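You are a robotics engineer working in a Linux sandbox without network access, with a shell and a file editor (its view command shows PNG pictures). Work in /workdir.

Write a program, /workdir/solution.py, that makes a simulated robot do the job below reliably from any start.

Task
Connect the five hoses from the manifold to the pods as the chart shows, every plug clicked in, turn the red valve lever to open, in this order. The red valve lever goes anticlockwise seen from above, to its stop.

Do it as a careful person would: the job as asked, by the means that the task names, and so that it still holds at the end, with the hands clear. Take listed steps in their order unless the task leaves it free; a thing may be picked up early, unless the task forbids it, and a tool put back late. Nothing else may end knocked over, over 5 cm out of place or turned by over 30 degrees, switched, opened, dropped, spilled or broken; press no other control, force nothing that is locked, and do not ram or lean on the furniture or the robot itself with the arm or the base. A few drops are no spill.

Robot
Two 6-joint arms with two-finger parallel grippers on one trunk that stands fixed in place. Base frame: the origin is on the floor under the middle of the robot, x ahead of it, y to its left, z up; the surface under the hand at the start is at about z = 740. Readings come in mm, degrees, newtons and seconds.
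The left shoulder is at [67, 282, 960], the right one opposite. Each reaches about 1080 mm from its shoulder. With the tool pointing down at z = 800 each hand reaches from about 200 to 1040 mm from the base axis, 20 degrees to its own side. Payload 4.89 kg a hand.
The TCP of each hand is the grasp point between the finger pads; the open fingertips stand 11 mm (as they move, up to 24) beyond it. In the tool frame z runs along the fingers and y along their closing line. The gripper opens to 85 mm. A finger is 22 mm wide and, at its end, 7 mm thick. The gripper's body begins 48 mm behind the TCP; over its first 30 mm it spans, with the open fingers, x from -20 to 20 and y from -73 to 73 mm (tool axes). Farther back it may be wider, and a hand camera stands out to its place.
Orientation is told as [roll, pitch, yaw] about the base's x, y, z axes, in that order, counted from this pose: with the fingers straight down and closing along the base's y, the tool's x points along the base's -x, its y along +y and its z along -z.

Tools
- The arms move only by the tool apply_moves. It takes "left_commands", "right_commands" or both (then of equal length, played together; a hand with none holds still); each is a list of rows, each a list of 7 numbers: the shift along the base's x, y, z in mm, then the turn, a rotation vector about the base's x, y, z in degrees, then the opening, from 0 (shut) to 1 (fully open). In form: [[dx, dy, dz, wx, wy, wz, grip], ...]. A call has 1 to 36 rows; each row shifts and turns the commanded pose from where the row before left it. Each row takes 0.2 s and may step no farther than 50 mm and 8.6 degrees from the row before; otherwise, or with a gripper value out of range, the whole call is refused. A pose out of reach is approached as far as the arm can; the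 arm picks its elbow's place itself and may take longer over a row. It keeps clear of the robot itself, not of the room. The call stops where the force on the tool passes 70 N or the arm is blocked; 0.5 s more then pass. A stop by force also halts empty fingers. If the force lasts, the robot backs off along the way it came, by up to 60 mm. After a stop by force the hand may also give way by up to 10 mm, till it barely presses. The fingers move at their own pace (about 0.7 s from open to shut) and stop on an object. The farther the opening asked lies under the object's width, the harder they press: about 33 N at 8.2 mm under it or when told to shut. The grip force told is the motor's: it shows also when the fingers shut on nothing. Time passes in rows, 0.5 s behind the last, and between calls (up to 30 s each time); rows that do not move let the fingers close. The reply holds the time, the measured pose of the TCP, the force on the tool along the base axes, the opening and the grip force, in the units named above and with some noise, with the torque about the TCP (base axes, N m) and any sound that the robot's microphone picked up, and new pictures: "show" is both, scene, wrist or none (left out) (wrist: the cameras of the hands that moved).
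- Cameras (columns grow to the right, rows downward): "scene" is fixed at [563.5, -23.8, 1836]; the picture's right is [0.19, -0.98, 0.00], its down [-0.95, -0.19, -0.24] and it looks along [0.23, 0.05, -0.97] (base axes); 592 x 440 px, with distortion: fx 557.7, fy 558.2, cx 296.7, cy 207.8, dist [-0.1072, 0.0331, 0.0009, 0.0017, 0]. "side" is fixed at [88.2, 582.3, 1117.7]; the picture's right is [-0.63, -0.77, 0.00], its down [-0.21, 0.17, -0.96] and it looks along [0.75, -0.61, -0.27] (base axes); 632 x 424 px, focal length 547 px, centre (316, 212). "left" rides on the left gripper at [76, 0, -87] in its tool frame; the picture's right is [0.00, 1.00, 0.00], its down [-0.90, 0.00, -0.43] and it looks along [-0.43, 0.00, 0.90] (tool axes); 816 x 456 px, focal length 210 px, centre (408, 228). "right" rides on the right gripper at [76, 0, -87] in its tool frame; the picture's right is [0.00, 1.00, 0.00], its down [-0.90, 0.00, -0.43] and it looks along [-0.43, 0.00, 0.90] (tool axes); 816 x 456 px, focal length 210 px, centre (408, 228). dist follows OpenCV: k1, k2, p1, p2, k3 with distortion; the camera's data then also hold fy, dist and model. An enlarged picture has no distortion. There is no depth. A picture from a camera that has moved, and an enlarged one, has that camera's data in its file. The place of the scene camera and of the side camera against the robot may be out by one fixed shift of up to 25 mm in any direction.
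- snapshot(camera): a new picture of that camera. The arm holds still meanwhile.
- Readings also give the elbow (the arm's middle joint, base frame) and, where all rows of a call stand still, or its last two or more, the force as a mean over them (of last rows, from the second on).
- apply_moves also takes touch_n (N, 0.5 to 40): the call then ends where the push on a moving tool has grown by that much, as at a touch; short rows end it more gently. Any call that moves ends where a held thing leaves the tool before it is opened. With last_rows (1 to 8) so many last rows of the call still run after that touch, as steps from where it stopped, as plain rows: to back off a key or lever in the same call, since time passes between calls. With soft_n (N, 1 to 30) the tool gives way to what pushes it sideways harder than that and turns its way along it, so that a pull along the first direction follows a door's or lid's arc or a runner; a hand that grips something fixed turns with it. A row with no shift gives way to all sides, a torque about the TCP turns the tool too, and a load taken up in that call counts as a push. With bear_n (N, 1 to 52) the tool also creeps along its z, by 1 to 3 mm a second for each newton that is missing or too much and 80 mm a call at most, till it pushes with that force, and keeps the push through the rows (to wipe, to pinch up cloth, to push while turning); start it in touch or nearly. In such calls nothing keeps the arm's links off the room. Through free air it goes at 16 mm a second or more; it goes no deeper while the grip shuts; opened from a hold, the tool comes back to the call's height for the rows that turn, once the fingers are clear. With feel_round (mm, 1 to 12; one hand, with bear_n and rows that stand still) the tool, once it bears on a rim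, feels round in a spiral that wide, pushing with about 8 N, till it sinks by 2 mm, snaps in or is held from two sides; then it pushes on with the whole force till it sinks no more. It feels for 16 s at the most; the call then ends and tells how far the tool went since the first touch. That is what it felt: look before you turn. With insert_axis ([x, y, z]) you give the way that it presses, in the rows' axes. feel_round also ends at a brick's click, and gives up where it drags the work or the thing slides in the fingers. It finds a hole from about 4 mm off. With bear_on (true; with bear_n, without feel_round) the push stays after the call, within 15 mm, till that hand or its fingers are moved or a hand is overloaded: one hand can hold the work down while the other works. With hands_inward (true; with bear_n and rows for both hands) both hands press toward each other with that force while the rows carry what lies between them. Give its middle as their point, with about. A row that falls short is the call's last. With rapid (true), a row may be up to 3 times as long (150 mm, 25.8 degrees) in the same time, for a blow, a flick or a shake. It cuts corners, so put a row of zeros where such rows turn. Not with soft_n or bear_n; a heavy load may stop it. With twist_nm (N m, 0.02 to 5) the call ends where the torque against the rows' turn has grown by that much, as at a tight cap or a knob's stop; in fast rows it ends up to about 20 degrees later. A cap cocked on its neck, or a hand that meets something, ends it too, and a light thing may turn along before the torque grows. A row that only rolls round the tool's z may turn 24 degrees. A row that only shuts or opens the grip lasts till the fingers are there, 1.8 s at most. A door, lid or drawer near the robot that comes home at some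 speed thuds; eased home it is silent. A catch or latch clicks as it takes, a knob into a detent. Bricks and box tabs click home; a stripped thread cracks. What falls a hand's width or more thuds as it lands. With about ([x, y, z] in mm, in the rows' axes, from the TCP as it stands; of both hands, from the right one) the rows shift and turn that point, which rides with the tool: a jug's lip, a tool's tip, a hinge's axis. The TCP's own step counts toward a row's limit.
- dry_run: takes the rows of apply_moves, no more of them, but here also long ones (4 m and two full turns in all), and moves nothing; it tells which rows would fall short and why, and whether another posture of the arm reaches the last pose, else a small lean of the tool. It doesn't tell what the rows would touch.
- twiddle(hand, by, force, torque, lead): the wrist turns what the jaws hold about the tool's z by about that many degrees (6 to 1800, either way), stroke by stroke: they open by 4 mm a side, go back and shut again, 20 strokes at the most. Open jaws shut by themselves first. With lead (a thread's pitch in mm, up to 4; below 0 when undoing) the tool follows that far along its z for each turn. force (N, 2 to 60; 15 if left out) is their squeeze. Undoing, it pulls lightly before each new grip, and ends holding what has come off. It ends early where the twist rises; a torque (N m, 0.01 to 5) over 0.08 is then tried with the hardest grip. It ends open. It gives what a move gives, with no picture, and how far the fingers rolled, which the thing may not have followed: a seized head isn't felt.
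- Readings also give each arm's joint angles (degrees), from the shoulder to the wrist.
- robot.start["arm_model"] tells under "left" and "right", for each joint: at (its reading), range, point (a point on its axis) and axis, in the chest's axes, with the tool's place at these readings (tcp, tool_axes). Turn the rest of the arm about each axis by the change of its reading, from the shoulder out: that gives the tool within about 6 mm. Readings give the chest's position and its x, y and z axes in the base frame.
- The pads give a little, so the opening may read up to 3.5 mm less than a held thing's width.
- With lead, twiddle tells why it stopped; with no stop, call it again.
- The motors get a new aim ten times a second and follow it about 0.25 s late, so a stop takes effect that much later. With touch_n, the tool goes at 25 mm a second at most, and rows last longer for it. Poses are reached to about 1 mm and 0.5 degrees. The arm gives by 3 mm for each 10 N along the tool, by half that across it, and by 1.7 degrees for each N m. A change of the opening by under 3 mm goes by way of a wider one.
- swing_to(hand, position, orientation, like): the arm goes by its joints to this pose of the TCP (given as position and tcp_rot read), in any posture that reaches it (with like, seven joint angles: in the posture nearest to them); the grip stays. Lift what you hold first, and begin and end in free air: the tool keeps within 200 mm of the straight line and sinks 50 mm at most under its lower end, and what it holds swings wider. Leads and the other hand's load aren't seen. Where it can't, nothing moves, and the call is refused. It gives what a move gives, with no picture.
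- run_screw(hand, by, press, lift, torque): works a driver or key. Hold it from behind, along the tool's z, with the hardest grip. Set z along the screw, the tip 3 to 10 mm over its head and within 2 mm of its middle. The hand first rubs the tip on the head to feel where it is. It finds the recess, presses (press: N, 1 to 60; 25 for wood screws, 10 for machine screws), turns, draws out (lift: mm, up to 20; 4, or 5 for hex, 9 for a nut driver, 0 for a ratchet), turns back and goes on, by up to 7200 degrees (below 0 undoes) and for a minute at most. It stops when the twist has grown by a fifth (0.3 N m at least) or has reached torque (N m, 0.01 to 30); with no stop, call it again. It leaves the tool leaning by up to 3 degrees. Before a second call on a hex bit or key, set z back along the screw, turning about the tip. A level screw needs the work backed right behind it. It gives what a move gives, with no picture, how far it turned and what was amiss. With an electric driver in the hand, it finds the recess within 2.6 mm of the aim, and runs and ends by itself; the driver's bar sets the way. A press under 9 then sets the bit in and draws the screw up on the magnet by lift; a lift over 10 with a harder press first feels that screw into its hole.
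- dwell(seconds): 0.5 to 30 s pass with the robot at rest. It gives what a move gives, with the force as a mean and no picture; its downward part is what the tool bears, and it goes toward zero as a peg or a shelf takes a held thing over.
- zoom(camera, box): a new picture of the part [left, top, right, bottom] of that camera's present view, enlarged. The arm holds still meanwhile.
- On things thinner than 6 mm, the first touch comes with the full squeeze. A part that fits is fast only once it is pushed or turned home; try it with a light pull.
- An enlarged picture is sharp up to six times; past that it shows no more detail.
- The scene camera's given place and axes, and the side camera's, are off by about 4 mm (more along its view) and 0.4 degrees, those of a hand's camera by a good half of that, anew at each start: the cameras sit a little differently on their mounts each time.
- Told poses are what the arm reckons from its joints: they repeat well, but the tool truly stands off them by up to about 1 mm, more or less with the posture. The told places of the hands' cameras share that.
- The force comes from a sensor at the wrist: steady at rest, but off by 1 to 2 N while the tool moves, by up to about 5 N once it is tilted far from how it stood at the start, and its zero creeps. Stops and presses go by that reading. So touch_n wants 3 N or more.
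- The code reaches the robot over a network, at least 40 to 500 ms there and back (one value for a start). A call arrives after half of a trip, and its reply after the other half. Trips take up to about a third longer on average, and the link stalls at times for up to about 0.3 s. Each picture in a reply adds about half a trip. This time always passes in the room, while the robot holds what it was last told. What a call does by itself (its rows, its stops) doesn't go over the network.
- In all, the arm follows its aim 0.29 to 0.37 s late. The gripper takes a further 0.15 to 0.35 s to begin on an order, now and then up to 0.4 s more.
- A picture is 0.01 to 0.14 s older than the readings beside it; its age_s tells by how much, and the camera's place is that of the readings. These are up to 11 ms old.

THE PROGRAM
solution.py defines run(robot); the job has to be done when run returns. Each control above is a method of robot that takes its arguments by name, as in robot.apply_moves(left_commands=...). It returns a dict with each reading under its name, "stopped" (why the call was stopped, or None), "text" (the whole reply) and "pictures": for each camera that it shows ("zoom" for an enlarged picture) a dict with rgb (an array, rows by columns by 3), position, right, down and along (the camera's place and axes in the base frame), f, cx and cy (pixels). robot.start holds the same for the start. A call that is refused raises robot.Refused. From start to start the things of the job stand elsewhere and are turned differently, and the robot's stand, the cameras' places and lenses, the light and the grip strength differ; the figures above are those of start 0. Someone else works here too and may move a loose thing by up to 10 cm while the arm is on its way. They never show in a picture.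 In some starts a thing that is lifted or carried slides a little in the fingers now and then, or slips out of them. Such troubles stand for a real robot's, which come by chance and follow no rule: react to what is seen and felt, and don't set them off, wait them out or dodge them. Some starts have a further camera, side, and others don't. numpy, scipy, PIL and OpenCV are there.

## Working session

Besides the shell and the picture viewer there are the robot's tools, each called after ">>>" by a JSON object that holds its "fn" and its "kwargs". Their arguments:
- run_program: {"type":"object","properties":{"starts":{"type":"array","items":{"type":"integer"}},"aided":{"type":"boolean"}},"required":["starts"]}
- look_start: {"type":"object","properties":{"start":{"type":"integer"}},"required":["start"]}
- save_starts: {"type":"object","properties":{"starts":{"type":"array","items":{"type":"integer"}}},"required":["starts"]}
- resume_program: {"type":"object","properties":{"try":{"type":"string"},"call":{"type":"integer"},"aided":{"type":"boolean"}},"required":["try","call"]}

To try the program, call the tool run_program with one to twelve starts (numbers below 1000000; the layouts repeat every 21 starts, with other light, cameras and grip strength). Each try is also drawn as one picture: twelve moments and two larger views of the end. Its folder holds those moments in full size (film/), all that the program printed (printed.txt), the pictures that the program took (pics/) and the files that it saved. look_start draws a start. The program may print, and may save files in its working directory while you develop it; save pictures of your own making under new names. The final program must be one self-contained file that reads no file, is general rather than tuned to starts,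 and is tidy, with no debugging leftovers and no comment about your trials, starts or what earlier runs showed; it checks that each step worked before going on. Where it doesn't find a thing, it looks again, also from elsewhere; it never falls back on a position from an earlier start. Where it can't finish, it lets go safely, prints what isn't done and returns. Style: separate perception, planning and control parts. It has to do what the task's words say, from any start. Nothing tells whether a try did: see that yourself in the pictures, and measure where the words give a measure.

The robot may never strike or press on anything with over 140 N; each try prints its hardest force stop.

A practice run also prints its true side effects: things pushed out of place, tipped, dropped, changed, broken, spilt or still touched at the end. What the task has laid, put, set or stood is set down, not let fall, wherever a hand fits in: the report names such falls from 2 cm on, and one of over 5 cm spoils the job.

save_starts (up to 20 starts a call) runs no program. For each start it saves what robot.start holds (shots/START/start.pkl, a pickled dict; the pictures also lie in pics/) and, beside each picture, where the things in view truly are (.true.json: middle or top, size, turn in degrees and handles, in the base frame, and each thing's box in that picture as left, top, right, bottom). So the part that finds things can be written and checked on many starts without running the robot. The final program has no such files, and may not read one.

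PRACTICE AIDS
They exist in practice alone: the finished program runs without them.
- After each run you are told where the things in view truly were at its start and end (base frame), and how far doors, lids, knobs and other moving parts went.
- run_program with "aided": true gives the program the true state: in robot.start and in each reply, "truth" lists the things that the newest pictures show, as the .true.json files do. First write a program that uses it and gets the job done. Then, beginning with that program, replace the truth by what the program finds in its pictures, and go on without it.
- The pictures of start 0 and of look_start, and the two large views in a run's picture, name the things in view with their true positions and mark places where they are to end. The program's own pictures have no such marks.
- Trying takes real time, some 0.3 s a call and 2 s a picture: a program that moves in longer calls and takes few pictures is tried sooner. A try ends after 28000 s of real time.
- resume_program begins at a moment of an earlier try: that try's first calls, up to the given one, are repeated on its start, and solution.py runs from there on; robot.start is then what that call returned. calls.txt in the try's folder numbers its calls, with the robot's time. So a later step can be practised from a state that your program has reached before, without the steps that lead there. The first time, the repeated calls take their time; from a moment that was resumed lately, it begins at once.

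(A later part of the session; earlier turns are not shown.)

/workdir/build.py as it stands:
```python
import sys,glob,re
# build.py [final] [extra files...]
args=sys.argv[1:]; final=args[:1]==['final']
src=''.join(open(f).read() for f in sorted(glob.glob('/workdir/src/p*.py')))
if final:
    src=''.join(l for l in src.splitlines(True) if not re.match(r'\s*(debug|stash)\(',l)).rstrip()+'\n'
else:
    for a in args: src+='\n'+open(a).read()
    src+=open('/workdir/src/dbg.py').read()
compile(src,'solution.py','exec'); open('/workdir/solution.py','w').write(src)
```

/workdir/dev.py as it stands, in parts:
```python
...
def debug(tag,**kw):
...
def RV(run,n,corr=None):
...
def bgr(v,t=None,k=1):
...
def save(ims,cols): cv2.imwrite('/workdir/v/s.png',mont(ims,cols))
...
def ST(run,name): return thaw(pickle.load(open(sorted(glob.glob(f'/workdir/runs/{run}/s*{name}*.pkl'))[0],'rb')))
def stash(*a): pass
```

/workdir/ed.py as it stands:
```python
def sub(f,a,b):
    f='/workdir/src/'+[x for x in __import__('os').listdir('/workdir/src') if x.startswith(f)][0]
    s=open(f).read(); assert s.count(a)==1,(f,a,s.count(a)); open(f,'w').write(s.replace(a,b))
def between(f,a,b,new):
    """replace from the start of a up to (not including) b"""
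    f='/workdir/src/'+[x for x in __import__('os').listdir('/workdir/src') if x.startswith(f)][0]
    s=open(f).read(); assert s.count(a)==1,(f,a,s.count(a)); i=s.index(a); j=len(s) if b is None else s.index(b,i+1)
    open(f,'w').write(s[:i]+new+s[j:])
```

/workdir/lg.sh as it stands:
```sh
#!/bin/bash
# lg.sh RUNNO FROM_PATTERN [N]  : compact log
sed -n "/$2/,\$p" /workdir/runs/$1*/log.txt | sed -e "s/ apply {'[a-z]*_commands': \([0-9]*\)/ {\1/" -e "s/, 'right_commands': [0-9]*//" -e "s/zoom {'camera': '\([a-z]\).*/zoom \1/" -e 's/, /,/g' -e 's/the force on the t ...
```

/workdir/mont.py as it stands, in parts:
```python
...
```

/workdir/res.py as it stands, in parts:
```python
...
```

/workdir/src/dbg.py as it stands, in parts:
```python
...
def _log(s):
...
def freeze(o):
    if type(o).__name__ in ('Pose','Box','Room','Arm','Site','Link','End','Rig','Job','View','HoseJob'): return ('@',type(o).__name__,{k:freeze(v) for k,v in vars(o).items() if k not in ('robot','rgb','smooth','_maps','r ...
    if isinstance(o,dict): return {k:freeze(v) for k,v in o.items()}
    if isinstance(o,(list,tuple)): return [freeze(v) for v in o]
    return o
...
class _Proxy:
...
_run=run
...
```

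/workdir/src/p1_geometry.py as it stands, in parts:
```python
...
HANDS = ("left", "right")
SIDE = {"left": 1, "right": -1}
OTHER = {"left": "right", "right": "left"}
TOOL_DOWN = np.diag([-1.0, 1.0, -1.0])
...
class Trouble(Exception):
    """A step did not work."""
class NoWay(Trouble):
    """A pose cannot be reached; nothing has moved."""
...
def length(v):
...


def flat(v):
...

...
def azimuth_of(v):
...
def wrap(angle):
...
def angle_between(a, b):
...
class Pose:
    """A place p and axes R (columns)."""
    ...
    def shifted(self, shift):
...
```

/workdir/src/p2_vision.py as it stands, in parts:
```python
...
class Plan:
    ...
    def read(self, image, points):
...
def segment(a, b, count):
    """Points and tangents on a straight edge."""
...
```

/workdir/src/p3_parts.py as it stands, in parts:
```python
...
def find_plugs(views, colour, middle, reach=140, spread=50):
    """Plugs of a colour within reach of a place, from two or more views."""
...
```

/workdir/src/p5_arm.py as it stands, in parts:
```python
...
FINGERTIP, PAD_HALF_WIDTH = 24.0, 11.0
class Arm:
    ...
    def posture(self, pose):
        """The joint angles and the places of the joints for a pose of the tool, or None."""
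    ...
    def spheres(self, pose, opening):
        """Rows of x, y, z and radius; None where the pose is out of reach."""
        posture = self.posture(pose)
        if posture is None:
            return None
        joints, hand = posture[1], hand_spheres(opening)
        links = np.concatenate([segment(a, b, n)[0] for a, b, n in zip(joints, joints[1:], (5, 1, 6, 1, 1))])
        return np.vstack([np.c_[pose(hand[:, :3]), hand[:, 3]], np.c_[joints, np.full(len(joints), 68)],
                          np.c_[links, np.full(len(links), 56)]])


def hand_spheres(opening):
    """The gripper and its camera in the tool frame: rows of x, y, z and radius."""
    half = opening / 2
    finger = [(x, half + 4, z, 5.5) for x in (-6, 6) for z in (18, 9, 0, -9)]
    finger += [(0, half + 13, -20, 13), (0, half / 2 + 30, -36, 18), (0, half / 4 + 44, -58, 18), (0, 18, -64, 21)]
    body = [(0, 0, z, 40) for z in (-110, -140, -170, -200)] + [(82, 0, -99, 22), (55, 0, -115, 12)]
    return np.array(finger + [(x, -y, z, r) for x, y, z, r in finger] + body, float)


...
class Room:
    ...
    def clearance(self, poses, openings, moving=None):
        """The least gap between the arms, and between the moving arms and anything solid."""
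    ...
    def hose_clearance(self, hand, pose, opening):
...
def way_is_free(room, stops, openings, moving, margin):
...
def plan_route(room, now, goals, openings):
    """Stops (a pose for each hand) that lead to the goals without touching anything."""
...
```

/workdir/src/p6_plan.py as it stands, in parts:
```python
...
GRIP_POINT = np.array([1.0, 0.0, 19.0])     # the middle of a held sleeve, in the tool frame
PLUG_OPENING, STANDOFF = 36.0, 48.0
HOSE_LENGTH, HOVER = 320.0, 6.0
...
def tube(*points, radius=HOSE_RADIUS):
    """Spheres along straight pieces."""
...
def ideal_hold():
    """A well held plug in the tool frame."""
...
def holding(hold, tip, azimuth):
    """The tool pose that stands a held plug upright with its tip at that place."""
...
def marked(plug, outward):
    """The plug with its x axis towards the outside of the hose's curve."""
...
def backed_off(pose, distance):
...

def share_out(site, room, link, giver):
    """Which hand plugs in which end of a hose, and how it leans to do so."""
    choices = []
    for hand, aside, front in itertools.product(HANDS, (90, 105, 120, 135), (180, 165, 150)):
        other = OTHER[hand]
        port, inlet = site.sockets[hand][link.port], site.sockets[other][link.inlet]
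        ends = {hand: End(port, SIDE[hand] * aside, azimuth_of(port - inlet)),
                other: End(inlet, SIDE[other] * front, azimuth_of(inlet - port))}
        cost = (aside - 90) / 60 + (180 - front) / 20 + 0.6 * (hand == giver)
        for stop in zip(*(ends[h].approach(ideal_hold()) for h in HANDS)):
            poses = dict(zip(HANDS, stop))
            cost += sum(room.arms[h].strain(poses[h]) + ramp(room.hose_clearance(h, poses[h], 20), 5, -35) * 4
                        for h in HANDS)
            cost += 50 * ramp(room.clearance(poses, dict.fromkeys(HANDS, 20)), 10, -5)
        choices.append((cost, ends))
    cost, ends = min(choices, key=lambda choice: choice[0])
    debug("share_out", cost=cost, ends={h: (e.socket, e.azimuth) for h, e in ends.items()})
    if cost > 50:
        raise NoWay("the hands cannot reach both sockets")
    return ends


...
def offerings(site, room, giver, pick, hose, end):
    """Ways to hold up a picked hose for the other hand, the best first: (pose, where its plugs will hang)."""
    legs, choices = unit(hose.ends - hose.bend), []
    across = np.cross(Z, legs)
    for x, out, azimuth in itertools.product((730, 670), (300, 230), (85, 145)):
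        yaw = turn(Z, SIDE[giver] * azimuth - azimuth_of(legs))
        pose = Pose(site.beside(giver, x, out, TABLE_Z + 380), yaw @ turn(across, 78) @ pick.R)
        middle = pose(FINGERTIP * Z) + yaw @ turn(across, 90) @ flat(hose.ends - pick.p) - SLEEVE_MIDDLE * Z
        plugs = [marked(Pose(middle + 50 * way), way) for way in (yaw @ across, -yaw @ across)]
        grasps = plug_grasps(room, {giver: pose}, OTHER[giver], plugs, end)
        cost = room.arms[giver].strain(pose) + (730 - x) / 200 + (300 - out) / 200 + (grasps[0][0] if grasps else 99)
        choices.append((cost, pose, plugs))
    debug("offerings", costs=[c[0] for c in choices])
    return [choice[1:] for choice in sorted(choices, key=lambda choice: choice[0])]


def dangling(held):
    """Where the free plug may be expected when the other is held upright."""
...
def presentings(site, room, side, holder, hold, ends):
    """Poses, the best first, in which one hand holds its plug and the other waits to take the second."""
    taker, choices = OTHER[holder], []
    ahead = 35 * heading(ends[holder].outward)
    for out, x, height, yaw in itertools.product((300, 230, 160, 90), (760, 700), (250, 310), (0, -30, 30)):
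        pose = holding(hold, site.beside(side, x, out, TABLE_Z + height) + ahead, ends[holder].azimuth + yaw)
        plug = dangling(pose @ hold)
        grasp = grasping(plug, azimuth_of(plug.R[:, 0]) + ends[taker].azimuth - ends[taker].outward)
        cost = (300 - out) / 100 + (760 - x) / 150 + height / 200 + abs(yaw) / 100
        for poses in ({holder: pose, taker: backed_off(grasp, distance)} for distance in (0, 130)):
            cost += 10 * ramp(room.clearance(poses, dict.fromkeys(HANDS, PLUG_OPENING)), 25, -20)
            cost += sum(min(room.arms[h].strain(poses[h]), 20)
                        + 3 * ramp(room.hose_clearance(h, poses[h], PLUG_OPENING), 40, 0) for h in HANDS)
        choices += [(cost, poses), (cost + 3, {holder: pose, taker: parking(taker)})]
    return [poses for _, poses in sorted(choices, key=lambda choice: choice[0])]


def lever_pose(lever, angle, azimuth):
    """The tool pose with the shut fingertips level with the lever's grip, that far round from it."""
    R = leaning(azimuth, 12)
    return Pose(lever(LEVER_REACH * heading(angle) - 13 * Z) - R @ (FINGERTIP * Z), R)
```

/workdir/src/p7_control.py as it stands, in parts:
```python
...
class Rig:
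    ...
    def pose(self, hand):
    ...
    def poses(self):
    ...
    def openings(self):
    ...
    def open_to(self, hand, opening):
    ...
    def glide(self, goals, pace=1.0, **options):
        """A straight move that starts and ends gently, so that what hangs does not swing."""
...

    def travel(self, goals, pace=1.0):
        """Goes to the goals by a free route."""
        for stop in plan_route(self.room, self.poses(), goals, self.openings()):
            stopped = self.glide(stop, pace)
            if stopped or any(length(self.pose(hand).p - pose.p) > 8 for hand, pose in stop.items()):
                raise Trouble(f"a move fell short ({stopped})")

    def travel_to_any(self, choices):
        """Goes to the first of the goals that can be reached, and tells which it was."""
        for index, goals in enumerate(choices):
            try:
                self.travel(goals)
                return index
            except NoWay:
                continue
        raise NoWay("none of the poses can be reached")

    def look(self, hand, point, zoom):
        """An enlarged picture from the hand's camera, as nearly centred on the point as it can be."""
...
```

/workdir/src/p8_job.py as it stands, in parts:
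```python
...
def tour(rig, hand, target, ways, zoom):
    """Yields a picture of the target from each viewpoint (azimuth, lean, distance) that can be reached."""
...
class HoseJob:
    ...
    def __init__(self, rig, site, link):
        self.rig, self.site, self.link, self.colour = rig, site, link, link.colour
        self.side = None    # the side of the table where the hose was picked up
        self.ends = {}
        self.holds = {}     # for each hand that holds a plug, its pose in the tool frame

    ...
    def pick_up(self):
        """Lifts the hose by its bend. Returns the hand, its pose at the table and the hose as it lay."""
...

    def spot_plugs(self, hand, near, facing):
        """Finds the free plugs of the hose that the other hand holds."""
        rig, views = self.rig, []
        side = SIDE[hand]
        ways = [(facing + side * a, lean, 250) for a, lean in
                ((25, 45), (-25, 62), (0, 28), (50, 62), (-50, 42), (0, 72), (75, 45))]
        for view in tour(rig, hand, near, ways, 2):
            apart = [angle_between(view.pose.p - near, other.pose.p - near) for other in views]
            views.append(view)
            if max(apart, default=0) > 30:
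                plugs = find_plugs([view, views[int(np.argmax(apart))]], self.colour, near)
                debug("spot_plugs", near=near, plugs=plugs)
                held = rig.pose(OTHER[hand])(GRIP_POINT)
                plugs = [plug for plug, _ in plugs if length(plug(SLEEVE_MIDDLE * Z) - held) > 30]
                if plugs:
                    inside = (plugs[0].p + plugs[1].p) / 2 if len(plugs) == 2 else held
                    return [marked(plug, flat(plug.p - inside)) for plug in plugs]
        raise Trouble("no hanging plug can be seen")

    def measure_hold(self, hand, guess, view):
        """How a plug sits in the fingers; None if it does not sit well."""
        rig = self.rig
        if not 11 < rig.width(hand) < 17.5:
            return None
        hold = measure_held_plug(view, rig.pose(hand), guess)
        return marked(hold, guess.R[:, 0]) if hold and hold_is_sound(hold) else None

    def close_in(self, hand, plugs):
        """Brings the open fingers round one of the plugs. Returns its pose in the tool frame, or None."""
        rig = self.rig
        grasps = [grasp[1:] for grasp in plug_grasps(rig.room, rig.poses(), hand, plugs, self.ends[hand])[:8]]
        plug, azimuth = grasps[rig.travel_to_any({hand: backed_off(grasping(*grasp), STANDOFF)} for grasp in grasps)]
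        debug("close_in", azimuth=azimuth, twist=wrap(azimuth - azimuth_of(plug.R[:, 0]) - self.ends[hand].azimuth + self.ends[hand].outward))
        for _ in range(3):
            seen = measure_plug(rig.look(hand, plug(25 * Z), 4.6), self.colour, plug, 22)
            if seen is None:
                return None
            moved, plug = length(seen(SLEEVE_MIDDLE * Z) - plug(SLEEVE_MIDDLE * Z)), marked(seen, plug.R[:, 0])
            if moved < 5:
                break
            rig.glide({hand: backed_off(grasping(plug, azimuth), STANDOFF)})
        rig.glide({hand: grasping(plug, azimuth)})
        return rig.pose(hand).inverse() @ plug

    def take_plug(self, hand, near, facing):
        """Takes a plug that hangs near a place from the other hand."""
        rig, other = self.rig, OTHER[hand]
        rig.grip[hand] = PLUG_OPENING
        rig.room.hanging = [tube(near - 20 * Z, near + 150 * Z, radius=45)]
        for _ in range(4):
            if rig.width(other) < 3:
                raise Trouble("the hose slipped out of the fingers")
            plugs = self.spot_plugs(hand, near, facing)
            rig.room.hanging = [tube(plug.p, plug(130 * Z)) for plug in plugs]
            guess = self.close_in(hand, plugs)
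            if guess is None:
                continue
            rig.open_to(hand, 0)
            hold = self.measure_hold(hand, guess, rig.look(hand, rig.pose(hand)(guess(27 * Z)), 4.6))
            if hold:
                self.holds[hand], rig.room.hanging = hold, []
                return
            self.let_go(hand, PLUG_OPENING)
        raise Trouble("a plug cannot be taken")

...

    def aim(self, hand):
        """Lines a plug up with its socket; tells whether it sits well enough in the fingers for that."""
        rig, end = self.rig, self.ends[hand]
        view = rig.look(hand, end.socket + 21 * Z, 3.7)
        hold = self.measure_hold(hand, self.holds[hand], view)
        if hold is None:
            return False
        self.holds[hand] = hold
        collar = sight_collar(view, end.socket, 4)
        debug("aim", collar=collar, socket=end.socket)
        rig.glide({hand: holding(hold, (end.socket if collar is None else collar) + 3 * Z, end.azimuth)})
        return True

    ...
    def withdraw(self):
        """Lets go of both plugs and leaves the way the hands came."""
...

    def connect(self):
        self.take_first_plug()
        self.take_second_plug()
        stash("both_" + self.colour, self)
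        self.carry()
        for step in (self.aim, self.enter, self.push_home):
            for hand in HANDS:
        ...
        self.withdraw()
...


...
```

```bash
cd /workdir && cat > e1.py <<'EOF'
from ed import *
between('p5','        joints, hand = posture[1], hand_spheres(opening)','\n\ndef hand_spheres','''        joints, hand, counts = posture[1], hand_spheres(opening), (5, 1, 6, 1, 1)
        links = np.concatenate([segment(a, b, count)[0] for a, b, count in zip(joints, joints[1:], counts)])
        return np.vstack([np.c_[pose(hand[:, :3]), hand[:, 3]], np.c_[joints, (68, 103, 68, 68, 68, 68)],
                          np.c_[links, np.repeat((82, 56, 56, 56, 56), counts)]])
''')
sub('p6','(250, 310), (0, -30, 30)):','(250, 310), range(-90, 91, 30)):')
sub('p6','''

def share_out(''','''
    def twist(self, hold):
        """By how much the hose will be wrung when a plug that is held so stands in the socket."""
        return wrap(azimuth_of((holding(hold, self.socket, self.azimuth) @ hold).R[:, 0]) - self.outward)


def share_out(''')
sub('p6','''def lever_pose(''','''def carrying_route(room, now, arrival, openings):
    """Stops for both hands: first up to their places in the pair, then together to the arrival."""
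    away = flat(np.mean([now[hand].p - arrival[hand].p for hand in HANDS], 0))
    for margin, share, lift in itertools.product((12, 0), (1, 0.75, 0.5, 0.25), (0, 60)):
        first = {hand: pose.shifted(share * away + lift * Z) for hand, pose in arrival.items()}
        margins = (min(margin, room.clearance(now, openings) - 2),
                   min(30, *(room.hose_clearance(h, now[h], openings[h]) - 3 for h in HANDS)))
        if way_is_free(room, [now, first, arrival], openings, HANDS, margins):
            return [first, arrival]
    raise NoWay("no free way to the sockets")


def lever_pose(''')
between('p7','    def travel(self','    def travel_to_any','''    def move(self, goals, pace=1.0):
        """A glide that has to arrive."""
        stopped = self.glide(goals, pace)
        if stopped or any(length(self.pose(hand).p - pose.p) > 8 for hand, pose in goals.items()):
            raise Trouble(f"a move fell short ({stopped})")

    def travel(self, goals, pace=1.0):
        """Goes to the goals by a free route."""
        for stop in plan_route(self.room, self.poses(), goals, self.openings()):
            self.move(stop, pace)

''')
between('p8','    def spot_plugs(','    def measure_hold','''    def spot_plugs(self, hand, near, facing):
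        """Finds the free plugs of the hose that the other hand holds."""
        rig, views = self.rig, []
        ways = [(facing + SIDE[hand] * a, lean, 250) for a, lean in
                ((25, 45), (-25, 62), (0, 28), (50, 62), (-50, 42), (0, 72), (75, 45))]
        held = [rig.pose(holder) @ hold for holder, hold in self.holds.items()]
        for view in tour(rig, hand, near, ways, 2):
            apart = [angle_between(view.pose.p - near, other.pose.p - near) for other in views]
            views.append(view)
            if max(apart, default=0) > 30:
                plugs = find_plugs([view, views[int(np.argmax(apart))]], self.colour, near)
                debug("spot_plugs", near=near, plugs=plugs)
                plugs = [plug for plug, _ in plugs if all(length(plug.p - other.p) > 25 for other in held)]
                if plugs:
                    plugs = plugs[:2 - len(held)]
                    both = [plug.p for plug in plugs + held]
                    inside = np.mean(both, 0) if len(both) == 2 else rig.pose(OTHER[hand])(GRIP_POINT)
                    return [marked(plug, flat(plug.p - inside)) for plug in plugs]
        raise Trouble("no hanging plug can be seen")

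''')
between('p8','    def take_plug(','    def aim(','''    def take_plug(self, hand, plugs):
        """Takes one of the plugs by its sleeve."""
        rig = self.rig
        rig.room.hanging = [tube(plug.p, plug(130 * Z)) for plug in plugs]
        guess = self.close_in(hand, plugs)
        rig.open_to(hand, 0)
        hold = self.measure_hold(hand, guess, rig.look(hand, rig.pose(hand)(guess(27 * Z)), 4.6))
        if hold is None:
            self.let_go(hand)
            raise Trouble("a plug did not sit well in the fingers")
        self.holds[hand], rig.room.hanging = hold, []

    def let_go(self, hand):
        self.holds.pop(hand, None)
        self.rig.open_to(hand, PLUG_OPENING)
        self.rig.glide({hand: backed_off(self.rig.pose(hand), 70)})

    def lift(self):
        """Picks the hose up and holds it so that its plugs hang down in front of the other hand."""
        rig = self.rig
        giver, pick, hose = self.pick_up()
        self.giver = self.side = giver
        self.ends = share_out(self.site, rig.room, self.link, giver)
        offers = offerings(self.site, rig.room, giver, pick, hose, self.ends[OTHER[giver]])
        rig.travel_to_any({giver: pose} for pose in offers)
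        stash("picked_" + self.colour, self)

    def take_first_plug(self):
        rig, taker = self.rig, OTHER[self.giver]
        near = rig.pose(self.giver)(FINGERTIP * Z) - (HOSE_LENGTH / 2 + 20) * Z
        self.take_plug(taker, self.spot_plugs(taker, near, SIDE[taker] * 110))
        self.let_go(self.giver)
        self.giver = None

    def take_second_plug(self):
        rig, (holder, hold) = self.rig, *self.holds.items()
        rig.travel_to_any(presentings(self.site, rig.room, self.side, holder, hold, self.ends))
        tool, taker = rig.pose(holder), OTHER[holder]
        guess, end = dangling(tool @ hold), self.ends[taker]
        plug, = self.spot_plugs(taker, guess(18 * Z), azimuth_of(guess.R[:, 0]) + end.azimuth - end.outward)
        self.holds[holder] = marked(hold, -plug.R[:, 0] @ tool.R)
        if angle_between(plug.R[:, 0], guess.R[:, 0]) < 40:
            self.take_plug(taker, [plug])

    def approach(self):
        """Both hands' stops from high over the sockets down to them."""
        holds = {hand: self.holds.get(hand) or ideal_hold() for hand in HANDS}
        return [dict(zip(HANDS, stop)) for stop in zip(*(self.ends[h].approach(holds[h]) for h in HANDS))]

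    def carry(self):
        """Brings both plugs over their sockets."""
        rig, stops = self.rig, self.approach()
        for stop in carrying_route(rig.room, rig.poses(), stops[0], rig.openings()) + stops[1:]:
            rig.move(stop)

''')
sub('p8','''        rig, views = self.rig, []
        ways = [(facing''','''        rig, views = self.rig, []
        rig.grip[hand] = PLUG_OPENING
        rig.room.hanging = [tube(near - 20 * Z, near + 150 * Z, radius=45)]
        ways = [(facing''')
sub('p8','''            if seen is None:
                return None
''','''            if seen is None:
                raise Trouble("a plug was lost from view")
''')
sub('p8',"Returns its pose in the tool frame, or None.","Returns its pose in the tool frame.")
sub('p8','''        self.ends = {}
''','''        self.giver = None   # the hand that has the hose by its tube
        self.ends = {}
''')
between('p8','    def connect(self):','\n\n# =====','''    def plug_in(self):
        stash("both_" + self.colour, self)
        self.carry()
        for step in (self.aim, self.enter, self.push_home):
            for hand in HANDS:
                if not step(hand):
                    raise Trouble(f"{step.__name__} failed")
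        self.withdraw()
        stash("done_" + self.colour, self)

    def connect(self):
        regrips = 0
        for _ in range(12):
            twists = {hand: abs(self.ends[hand].twist(hold)) for hand, hold in self.holds.items()}
            debug("step", twists=twists)
            if len(self.holds) == 2 and max(twists.values()) > 45 + 10 * regrips:
                regrips += 1
                self.let_go(max(twists, key=twists.get))
            elif len(self.holds) == 2:
                return self.plug_in()
            elif self.holds:
                self.take_second_plug()
            elif self.giver:
                self.take_first_plug()
            else:
                self.lift()
        raise Trouble("too many tries")
''')
sub('p6','''"""Ways to hold up a picked hose for the other hand, the best first: (pose, where its plugs will hang)."""''','''"""Poses, the best first, in which to hold up a picked hose for the other hand."""''')
sub('p6','choices.append((cost, pose, plugs))','choices.append((cost, pose))')
sub('p6','return [choice[1:] for choice in sorted(choices, key=lambda choice: choice[0])]','return [pose for _, pose in sorted(choices, key=lambda choice: choice[0])]')
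EOF
python3 e1.py && python3 res.py 018_start7 done_green '
site=job.site
links=[Link("yellow",1,5),Link("blue",3,9),Link("red",0,6),Link("white",4,8)]
for link in links: HoseJob(rig,site,link).connect()
open_valve(rig,site)
park(rig,*HANDS)
'
```

```text
/workdir/runs/018_start7/s071_done_green.pkl
```

>>> {"fn": "resume_program", "kwargs": {"try": "018_start7", "call": 71, "aided": true}}

```text
start 7: the program crashed; ended at 226 s after 38 calls; force stops 0; side effects: vl yellow hose a is still touched; vl yellow hose b is still touched; picture: runs/022_start7/film.png
truly, at the start (base frame, mm): red hose middle [782.0, -290.0, 744.0]; red hose plug middle [684.0, -249.0, 747.0], turned -100.0 degrees; red hose plug middle [675.0, -292.0, 747.0], turned -101.0 degrees; yellow hose middle [776.0, 317.0, 744.0]; yellow hose plug middle [671.0, 339.0, 747.0], turned -90.0 degrees; yellow hose plug middle [671.0, 295.0, 747.0], turned -90.0 degrees; green hose middle [797.0, -365.0, 744.0]; green hose plug middle [691.0, -345.0, 747.0], turned -88.0 degrees; green hose plug middle [694.0, -389.0, 747.0], turned -89.0 degrees; blue hose middle [856.0, 257.0, 744.0]; blue hose plug middle [749.0, 256.0, 747.0], turned -78.0 degrees; blue hose plug middle [759.0, 213.0, 747.0], turned -78.0 degrees; white hose middle [863.0, 422.0, 744.0]; white hose plug middle [776.0, 483.0, 747.0], turned -113.0 degrees; white hose plug middle [759.0, 443.0, 747.0], turned -113.0 degrees; red valve lever middle [856.0, -170.0, 785.0], turned to 0.0 degrees (shut 0.0, open 90.0)
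truly, at the end (base frame, mm): red hose middle [783.0, -289.0, 744.0]; red hose plug middle [684.0, -249.0, 747.0], turned -100.0 degrees; red hose plug middle [676.0, -292.0, 747.0], turned -100.0 degrees; yellow hose middle [800.0, 331.0, 1050.0]; yellow hose plug middle [797.0, 331.0, 911.0], turned -164.0 degrees; yellow hose plug middle [726.0, 313.0, 1014.0], turned -164.0 degrees; green hose middle [813.0, 3.0, 891.0]; green hose plug middle [728.0, 0.0, 793.0], turned 1.0 degrees; green hose plug middle [900.0, 0.0, 795.0], turned 0.0 degrees; blue hose middle [857.0, 257.0, 744.0]; blue hose plug middle [751.0, 256.0, 747.0], turned -77.0 degrees; blue hose plug middle [759.0, 213.0, 747.0], turned -78.0 degrees; white hose middle [863.0, 422.0, 744.0]; white hose plug middle [776.0, 483.0, 747.0], turned -113.0 degrees; white hose plug middle [759.0, 443.0, 747.0], turned -113.0 degrees; red valve lever middle [856.0, -170.0, 785.0], turned to 0.0 degrees (shut 0.0, open 90.0)
truly, parts that move: red valve lever turns from 0 (shut) to 90 (open) degrees: 0 at the start, 0 to 0 on the way, 0 at the end
real 75 s cpu 8 s
Traceback (most recent call last):
  File "solution.py", line 1731, in run
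    try: _run(_Proxy(robot))
         ~~~~^^^^^^^^^^^^^^^
  File "solution.py", line 1683, in run
    for link in links: HoseJob(rig,site,link).connect()
                       ~~~~~~~~~~~~~~~~~~~~~~~~~~~~~~^^
  File "solution.py", line 1634, in connect
    return self.plug_in()
           ~~~~~~~~~~~~^^
  File "solution.py", line 1617, in plug_in
    self.carry()
    ~~~~~~~~~~^^
  File "solution.py", line 1562, in carry
    for stop in carrying_route(rig.room, rig.poses(), stops[0], rig.openings()) + stops[1:]:
                ~~~~~~~~~~~~~~^^^^^^^^^^^^^^^^^^^^^^^^^^^^^^^^^^^^^^^^^^^^^^^^^
  File "solution.py", line 1191, in carrying_route
    raise NoWay("no free way to the sockets")
<run_path>.NoWay: no free way to the sockets
```

```bash
cd /workdir && python3 - <<'EOF'
s=open('src/dbg.py').read()
s=s.replace("if k not in ('robot','rgb','smooth','_maps','reading')})","if k not in ('robot','rgb','smooth','_maps')})").replace("return {k:freeze(v) for k,v in o.items()}\n    if isinstance(o,(list","return {k:freeze(v) for k,v in o.items() if k not in ('pictures','text','truth')}\n    if isinstance(o,(list")
s=s.replace("    try: _run(_Proxy(robot))\n","    try: _run(_Proxy(robot))\n    except Exception as e: _log(_tb.format_exc()); print('CRASH',[f.name for f in _tb.extract_tb(e.__traceback__)][2:],repr(e))\n")
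open('src/dbg.py','w').write(s)
EOF
./lg.sh 022 'picked_y' 80 260 | grep -v zoom | tail -18; cat >> dev.py <<'EOF'
def P(p,e): return Pose(p,Rotation.from_euler('xyz',e,degrees=True).as_matrix()@TOOL_DOWN)
def poses_at(run,n):
    import re
    out={}
    for l in open(glob.glob(f'/workdir/runs/{run}*/log.txt')[0]):
        m=re.match(r'(\d+) t',l)
        if m and int(m.group(1))<=n:
            for h,p,e in re.findall(r' ([LR]) (\[.*?\]) (\[.*?\])',l): out['left' if h=='L' else 'right']=P(eval(p),eval(e))
    return out
NAMES=['f']*24+['body']*4+['cam']*2+['sh','elbI','elb','kneeO','knee','wrist']+['up']*5+['e']+['fore']*6+['k','w']
def worst(room,p,op=14):
    a,b=(room.arms[h].spheres(p[h],op) for h in HANDS)
    if a is None or b is None: return 'unreach',a is None,b is None
    G=length(a[:,None,:3]-b[:,:3])-a[:,None,3]-b[:,3]; i,j=np.unravel_index(G.argmin(),G.shape); return round(G.min()),NAMES[i],NAMES[j]
EOF
cat > t7.py <<'EOF'
from dev import *
run='022_start7'
job,=ST(run,'both_yellow'); rig=job.rig; site=job.site; room=rig.room
st=poses_at(run,999); stops=job.approach()
print([worst(room,s) for s in stops])
away = flat(np.mean([st[hand].p - stops[0][hand].p for hand in HANDS], 0))
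for k in (1,.75,.5,.25):
    g={h:stops[0][h].shifted(k*away) for h in HANDS}
    print([ worst(room,{h:between(st[h],g[h],s) for h in HANDS}) for s in np.linspace(0,1,5)],[round(min(room.hose_clearance(h,between(g[h],stops[0][h],s),14) for h in HANDS)) for s in np.linspace(0,1,5)])
EOF
python3 t7.py
```

```text
95 t201.2 {2} L [730.2,299.8,1118.8] [78.3,-3.1,-124.5] F[1.5,0.5,-1.7] w36.3/0.1 
96 t203.1 {6} L [674.1,339.5,1133.0] [78.3,-3.1,-124.5] F[1.7,-0.2,-1.1] w36.6/0.1 
  # step twists={right:7.51}
97 t209.0 {22,'left_commands': 22} L [781.1,408.0,1042.3] [-13.2,-30.2,-45.2] F[0.8,1.0,-0.1] w36.6/0.0 | R [717.6,307.6,1038.8] [0.0,-37.3,30.2] F[0.4,0.1,-1.9] w14.4/30.5 
98 t211.7 {10} L [780.3,438.5,1046.1] [0.1,-62.0,-77.4] F[1.1,2.0,-0.5] w36.6/0.1 
100 t214.8 {11} L [797.0,339.9,1082.0] [-0.1,-27.9,-52.4] F[0.9,1.3,-0.3] w36.3/0.0 
  # spot_plugs near=[804.96 332.7  902.72] plugs=[[[797.8 320.8 885.3]^[0.13 0.1  0.99],0.98],[[786.2 334.1 907. ]^[ 0.43 -0.11  0.89],0.49]]
102 t217.6 {6} L [726.7,410.3,1082.2] [-0.1,-27.9,-52.4] F[1.4,0.4,-0.6] w36.6/0.0 
103 t219.7 {7} L [796.7,365.1,968.4] [-11.7,-38.3,-62.6] F[1.0,1.9,0.2] w36.6/0.2 
  # close_in azimuth=110.00 twist=-8.91
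  # measure_plug support=0.68 pose=[793.7 329.3 889.8]^[0.18 0.12 0.98] guess=[797.8 320.8 885.3]^[0.13 0.1  0.99]
105 t221.5 {3} L [795.9,376.0,973.1] [-15.2,-38.1,-60.9] F[1.0,1.5,-0.2] w36.6/0.1 
  # measure_plug support=0.68 pose=[793.6 329.7 890.3]^[0.18 0.13 0.98] guess=[793.7 329.3 889.8]^[0.18 0.12 0.98]
107 t223.6 {5} L [798.6,345.6,936.6] [-15.4,-38.6,-60.8] F[0.9,2.1,0.0] w36.3/0.0 
108 t225.3 {2} L [798.7,345.7,936.6] [-16.0,-38.4,-60.4] F[1.0,2.0,0.2] w14.4/30.8 
  # measure_held support=0.71 hold=[19.3  0.4 47.1]^[-0.59 -0.01 -0.8 ]
  # step twists={right:1.31,left:9.42}
  == both_yellow
[(19, 'elbI', 'wrist'), (29, 'elbI', 'wrist'), (49, 'elbI', 'wrist')]
[(41, 'f', 'f'), (50, 'f', 'f'), (28, 'elbI', 'wrist'), (-17, 'elbI', 'wrist'), (-66, 'elbI', 'wrist')] [309, 259, 209, 162, 118]
[(41, 'f', 'f'), (50, 'f', 'f'), (38, 'elbI', 'wrist'), (-3, 'elbI', 'wrist'), (-48, 'elbI', 'wrist')] [259, 222, 185, 151, 118]
[(41, 'f', 'f'), (50, 'f', 'f'), (48, 'elbI', 'wrist'), (12, 'elbI', 'wrist'), (-27, 'elbI', 'wrist')] [209, 185, 162, 140, 118]
[(41, 'f', 'f'), (50, 'f', 'f'), (58, 'elbI', 'wrist'), (27, 'elbI', 'wrist'), (-5, 'elbI', 'wrist')] [162, 151, 140, 129, 118]
```

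```bash
cd /workdir && cat > e1.py <<'EOF'
from ed import *
between('p6','def carrying_route','def lever_pose','''def carrying_route(room, now, arrival, openings):
    """Stops for both hands: first up and apart, then together to the arrival."""
    away = flat(np.mean([now[hand].p - arrival[hand].p for hand in HANDS], 0))
    for margin, share, part, lift in itertools.product((12, -5), (1, 0.5, 0), (0.5, 0.25, 1), (0, 60)):
        first = {hand: between(now[hand], arrival[hand].shifted(share * away), part) for hand in HANDS}
        first = {hand: pose.shifted((arrival[hand].p[2] + lift - pose.p[2]) * Z) for hand, pose in first.items()}
        margins = (min(margin, *(room.clearance(poses, openings) - 2 for poses in (now, arrival))),
                   min(30, *(room.hose_clearance(hand, now[hand], openings[hand]) - 3 for hand in HANDS)))
        if way_is_free(room, [now, first, arrival], openings, HANDS, margins):
            return [first, arrival]
    raise NoWay("no free way to the sockets")


''')
EOF
python3 e1.py && python3 res.py 022_start7 both_yellow '
site=job.site
job.connect()
links=[Link("blue",3,9),Link("red",0,6),Link("white",4,8)]
for link in links: HoseJob(rig,site,link).connect()
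open_valve(rig,site)
park(rig,*HANDS)
'
```

```text
/workdir/runs/022_start7/s109_both_yellow.pkl
```

>>> {"fn": "resume_program", "kwargs": {"try": "022_start7", "call": 109, "aided": true}}

```text
start 7: the program ran to its end; ended at 571 s after 166 calls; force stops 0; side effects: vl white hose a is still touched; picture: runs/023_start7/film.png
truly, at the start (base frame, mm): red hose middle [782.0, -290.0, 744.0]; red hose plug middle [684.0, -249.0, 747.0], turned -100.0 degrees; red hose plug middle [675.0, -292.0, 747.0], turned -101.0 degrees; yellow hose middle [776.0, 317.0, 744.0]; yellow hose plug middle [671.0, 339.0, 747.0], turned -90.0 degrees; yellow hose plug middle [671.0, 295.0, 747.0], turned -90.0 degrees; green hose middle [797.0, -365.0, 744.0]; green hose plug middle [691.0, -345.0, 747.0], turned -88.0 degrees; green hose plug middle [694.0, -389.0, 747.0], turned -89.0 degrees; blue hose middle [856.0, 257.0, 744.0]; blue hose plug middle [749.0, 256.0, 747.0], turned -78.0 degrees; blue hose plug middle [759.0, 213.0, 747.0], turned -78.0 degrees; white hose middle [863.0, 422.0, 744.0]; white hose plug middle [776.0, 483.0, 747.0], turned -113.0 degrees; white hose plug middle [759.0, 443.0, 747.0], turned -113.0 degrees; red valve lever middle [856.0, -170.0, 785.0], turned to 0.0 degrees (shut 0.0, open 90.0)
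truly, at the end (base frame, mm): red hose middle [846.0, 80.0, 896.0]; red hose plug middle [900.0, 104.0, 795.0], turned -129.0 degrees; red hose plug middle [790.0, 64.0, 793.0], turned -154.0 degrees; yellow hose middle [814.0, 88.0, 889.0]; yellow hose plug middle [900.0, 52.0, 795.0], turned 177.0 degrees; yellow hose plug middle [728.0, 128.0, 793.0], turned 168.0 degrees; green hose middle [813.0, 2.0, 891.0]; green hose plug middle [728.0, 0.0, 793.0], turned 1.0 degrees; green hose plug middle [900.0, 0.0, 795.0], turned 0.0 degrees; blue hose middle [816.0, -95.0, 889.0]; blue hose plug middle [900.0, -52.0, 795.0], turned -172.0 degrees; blue hose plug middle [729.0, -128.0, 793.0], turned -152.0 degrees; white hose middle [733.0, 295.0, 1102.0]; white hose plug middle [730.0, 219.0, 1074.0], turned 97.0 degrees; white hose plug middle [733.0, 289.0, 960.0], turned 87.0 degrees; red valve lever middle [856.0, -170.0, 785.0], turned to 0.0 degrees (shut 0.0, open 90.0)
truly, parts that move: red valve lever turns from 0 (shut) to 90 (open) degrees: 0 at the start, 0 to 0 on the way, 0 at the end
CRASH ['connect', 'take_second_plug', 'spot_plugs'] Trouble('no hanging plug can be seen')
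real 373 s cpu 23 s
```

```bash
cd /workdir && grep -h "share_out\|step tw\|close_in\|# push\|# enter\|==" runs/023*/log.txt | cut -c1-150; ./lg.sh 023 'picked_white' 80 200
```

```text
  # step twists={right:1.31, left:9.42}
  == both_yellow
  # enter depth=4.68
  # enter depth=3.79
  # push clicked=True depth=14.21
  # push clicked=True depth=15.72
  == done_yellow
  # step twists={}
  # share_out cost=0.48 ends={right:[[898.44 -51.34 787.29], -90], left:[[ 728.65 -128.07  784.79], 180]}
  == picked_blue
  # step twists={}
  # close_in azimuth=-110.00 twist=15.27
  # step twists={right:15.82}
  # close_in azimuth=130.00 twist=-3.23
  # step twists={right:16.92, left:3.86}
  == both_blue
  # enter depth=4.41
  # enter depth=10.68
  # push clicked=True depth=13.60
  # push clicked=True depth=15.76
  == done_blue
  # step twists={}
  # share_out cost=2.05 ends={left:[[899.7  102.92 787.17], 90], right:[[789.96  62.98 785.29], -180]}
  == picked_red
  # step twists={}
  # close_in azimuth=160.00 twist=-31.57
  # step twists={left:31.27}
  # close_in azimuth=-120.00 twist=-4.15
  # step twists={left:33.84, right:4.18}
  == both_red
  # enter depth=4.94
  # enter depth=3.91
  # push clicked=True depth=14.28
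  # push clicked=True depth=15.57
  == done_red
  # step twists={}
  # share_out cost=2.02 ends={right:[[ 898.4  -102.67  787.47], -90], left:[[790.2  -64.29 785.56], 180]}
  == picked_white
  # step twists={}
  # close_in azimuth=-100.00 twist=0.28
  # step twists={right:0.10}
  # step twists={right:163.54}
  == picked_white
  # step twists={}
242 t511.2 {24} R [623.1,227.9,1103.3] [-0.1,-44.8,44.9] F[1.3,0.0,-1.2] w35.9/0.0 
243 zoom r
244 t514.7 {13} R [678.9,164.3,1077.4] [0.0,-62.2,95.0] F[0.7,0.3,-1.2] w35.9/0.0 
245 zoom r
  # spot_plugs near=[667.75 275.01 935.37] plugs=[]
246 t518.1 {11} R [665.1,260.2,1115.5] [-0.2,-27.8,70.4] F[1.0,-6.3,-2.2] w35.5/0.2 
247 zoom r
  # spot_plugs near=[667.75 275.01 935.37] plugs=[[[714.9 259.7 923.8]^[-0.02  0.21  0.98],0.84],[[602.8 327.3 900. ]^[0.29 0.   0.96],0.34]]
248 t520.8 {7} R [706.2,242.8,1017.1] [-3.2,-24.1,81.2] F[0.1,0.0,-0.8] w35.9/0.1 
  # close_in azimuth=-100.00 twist=0.28
249 zoom r
  # measure_plug support=0.56 pose=[713.9 256.9 923.5]^[-0.08  0.07  0.99] guess=[714.9 259.7 923.8]^[-0.02  0.21  0.98]
250 t522.6 {4} R [700.0,225.3,1011.6] [-6.2,-33.0,83.8] F[0.5,0.8,-0.9] w35.9/0.1 
251 zoom r
  # measure_plug support=0.58 pose=[720. 274. 923.]^[-0.11 -0.04  0.99] guess=[713.9 256.9 923.5]^[-0.08  0.07  0.99]
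252 t524.5 {4} R [703.7,232.7,1007.1] [-7.9,-38.8,84.7] F[0.0,0.3,-0.9] w35.9/0.2 
253 zoom r
  # measure_plug support=0.59 pose=[717.1 262.5 922.1]^[-0.09  0.05  0.99] guess=[720. 274. 923.]^[-0.11 -0.04  0.99]
254 t526.2 {3} R [702.4,228.8,1009.3] [-7.0,-34.1,84.2] F[0.1,0.5,-1.5] w35.9/0.0 
255 t527.9 {5} R [710.5,254.7,970.6] [-6.8,-34.0,83.6] F[0.3,0.3,-0.8] w35.9/0.0 
256 t529.6 {2} R [710.5,254.6,970.6] [-6.9,-34.0,83.6] F[0.5,0.3,-0.6] w14.4/30.9 
257 zoom r
  # measure_held support=0.64 hold=[23.2 -0.5 43.7]^[-0.61  0.01 -0.79]
258 t531.5 {2} L [670.1,298.6,1119.9] [-77.8,2.2,-4.3] F[0.9,2.8,0.1] w35.5/0.1 
259 t533.4 {6} L [675.9,366.9,1134.8] [-77.8,2.2,-4.3] F[0.9,2.7,-0.3] w35.5/0.1 
  # step twists={right:0.10}
260 t538.2 {18,'left_commands': 18} L [588.7,410.9,1017.0] [-5.9,-47.5,-26.4] F[1.2,0.5,-1.1] w35.5/0.1 | R [728.7,280.1,1038.9] [0.6,-37.8,59.8] F[1.0,0.5,-1.7] w14.4/30.2 
261 t540.6 {8} L [619.0,351.2,1071.4] [-0.1,-45.3,-4.5] F[0.5,0.4,-1.6] w35.5/0.0 
262 zoom l
263 t544.1 {13} L [617.7,435.4,1045.6] [0.3,-61.7,-55.1] F[1.3,1.8,-1.2] w35.5/0.0 
264 zoom l
  # spot_plugs near=[681.51 347.18 902.79] plugs=[]
265 t547.4 {11} L [671.3,351.2,1082.6] [0.1,-28.1,-29.6] F[0.0,1.5,-1.0] w35.5/0.1 
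266 zoom l
  # spot_plugs near=[681.51 347.18 902.79] plugs=[]
267 t551.5 {15} L [579.1,308.2,1082.7] [-0.4,-62.0,20.6] F[0.5,-0.7,-1.8] w35.5/0.1 
268 t553.2 {5} L [580.0,308.3,1045.2] [0.6,-62.0,19.7] F[0.5,-1.0,-1.1] w35.5/0.2 
269 zoom l
  # spot_plugs near=[681.51 347.18 902.79] plugs=[]
270 t555.9 {7} L [510.1,377.9,1074.5] [0.6,-62.0,19.7] F[0.9,-1.9,-1.7] w35.5/0.1 
271 t561.4 {24} L [671.2,400.3,1074.4] [-0.4,-42.1,-79.5] F[0.4,2.4,-0.5] w35.5/0.0 
272 zoom l
  # spot_plugs near=[681.51 347.18 902.79] plugs=[]
273 t565.4 {14} L [565.5,411.9,1025.2] [-0.3,-71.9,-29.6] F[1.5,0.6,-1.4] w35.5/0.0 
274 zoom l
  # spot_plugs near=[681.51 347.18 902.79] plugs=[[[802.7 243.8 915.8]^[-0.18 -0.04  0.98],0.33]]
  # step twists={right:163.54}
275 t570.5 {18,'left_commands': 18} L [520.7,429.9,1099.8] [0.2,0.2,-0.3] F[-0.4,0.9,-0.9] w35.5/0.1 | R [724.7,218.2,1099.2] [0.4,-37.2,0.0] F[0.4,0.2,-1.4] w14.4/30.9 
Traceback (most recent call last):
  File "solution.py",line 1733,in run
    try: _run(_Proxy(robot))
         ~~~~^^^^^^^^^^^^^^^
  File "solution.py",line 1685,in run
    for link in links: HoseJob(rig,site,link).connect()
                       ~~~~~~~~~~~~~~~~~~~~~~~~~~~~~~^^
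  File "solution.py",line 1637,in connect
    self.take_second_plug()
    ~~~~~~~~~~~~~~~~~~~~~^^
  File "solution.py",line 1550,in take_second_plug
    plug,= self.spot_plugs(taker,guess(18 * Z),azimuth_of(guess.R[:,0]) + end.azimuth - end.outward)
            ~~~~~~~~~~~~~~~^^^^^^^^^^^^^^^^^^^^^^^^^^^^^^^^^^^^^^^^^^^^^^^^^^^^^^^^^^^^^^^^^^^^^^^^^^^^^
  File "solution.py",line 1484,in spot_plugs
    raise Trouble("no hanging plug can be seen")
<run_path>.Trouble: no hanging plug can be seen
```

View /workdir/runs/023_start7/film.png

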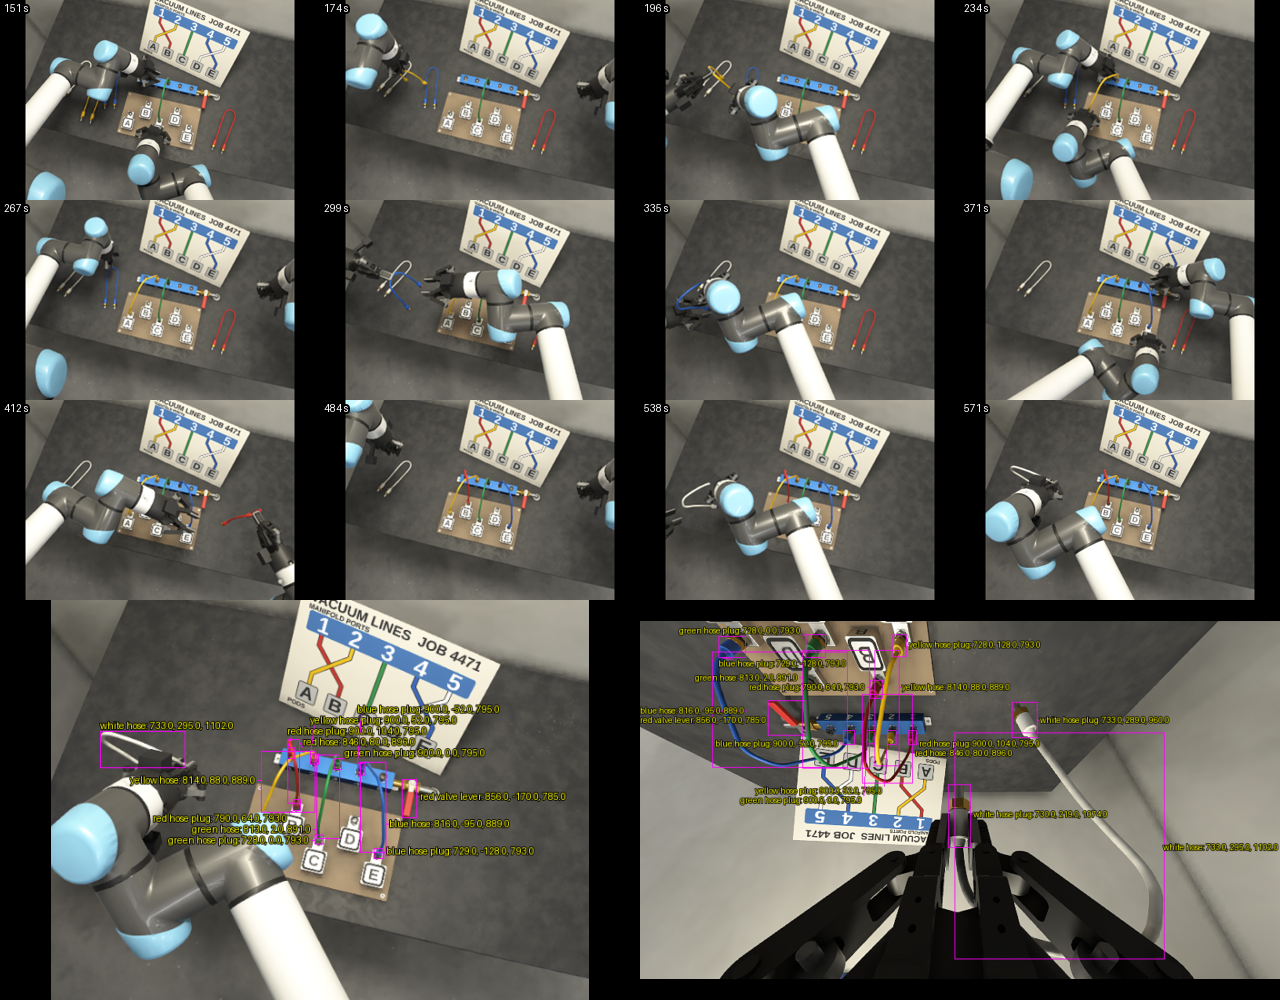

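```bash
cd /workdir && cat > t7.py <<'EOF'
from dev import *
run='023_start7'
ims=[]
for n in (243,245,247,262,264,266,269,272,274):
    v=RV(run,n); im=bgr(v,n,.65)
    ims.append(im)
save(ims,3)
EOF
python3 t7.py
```

```text
(no output)
```

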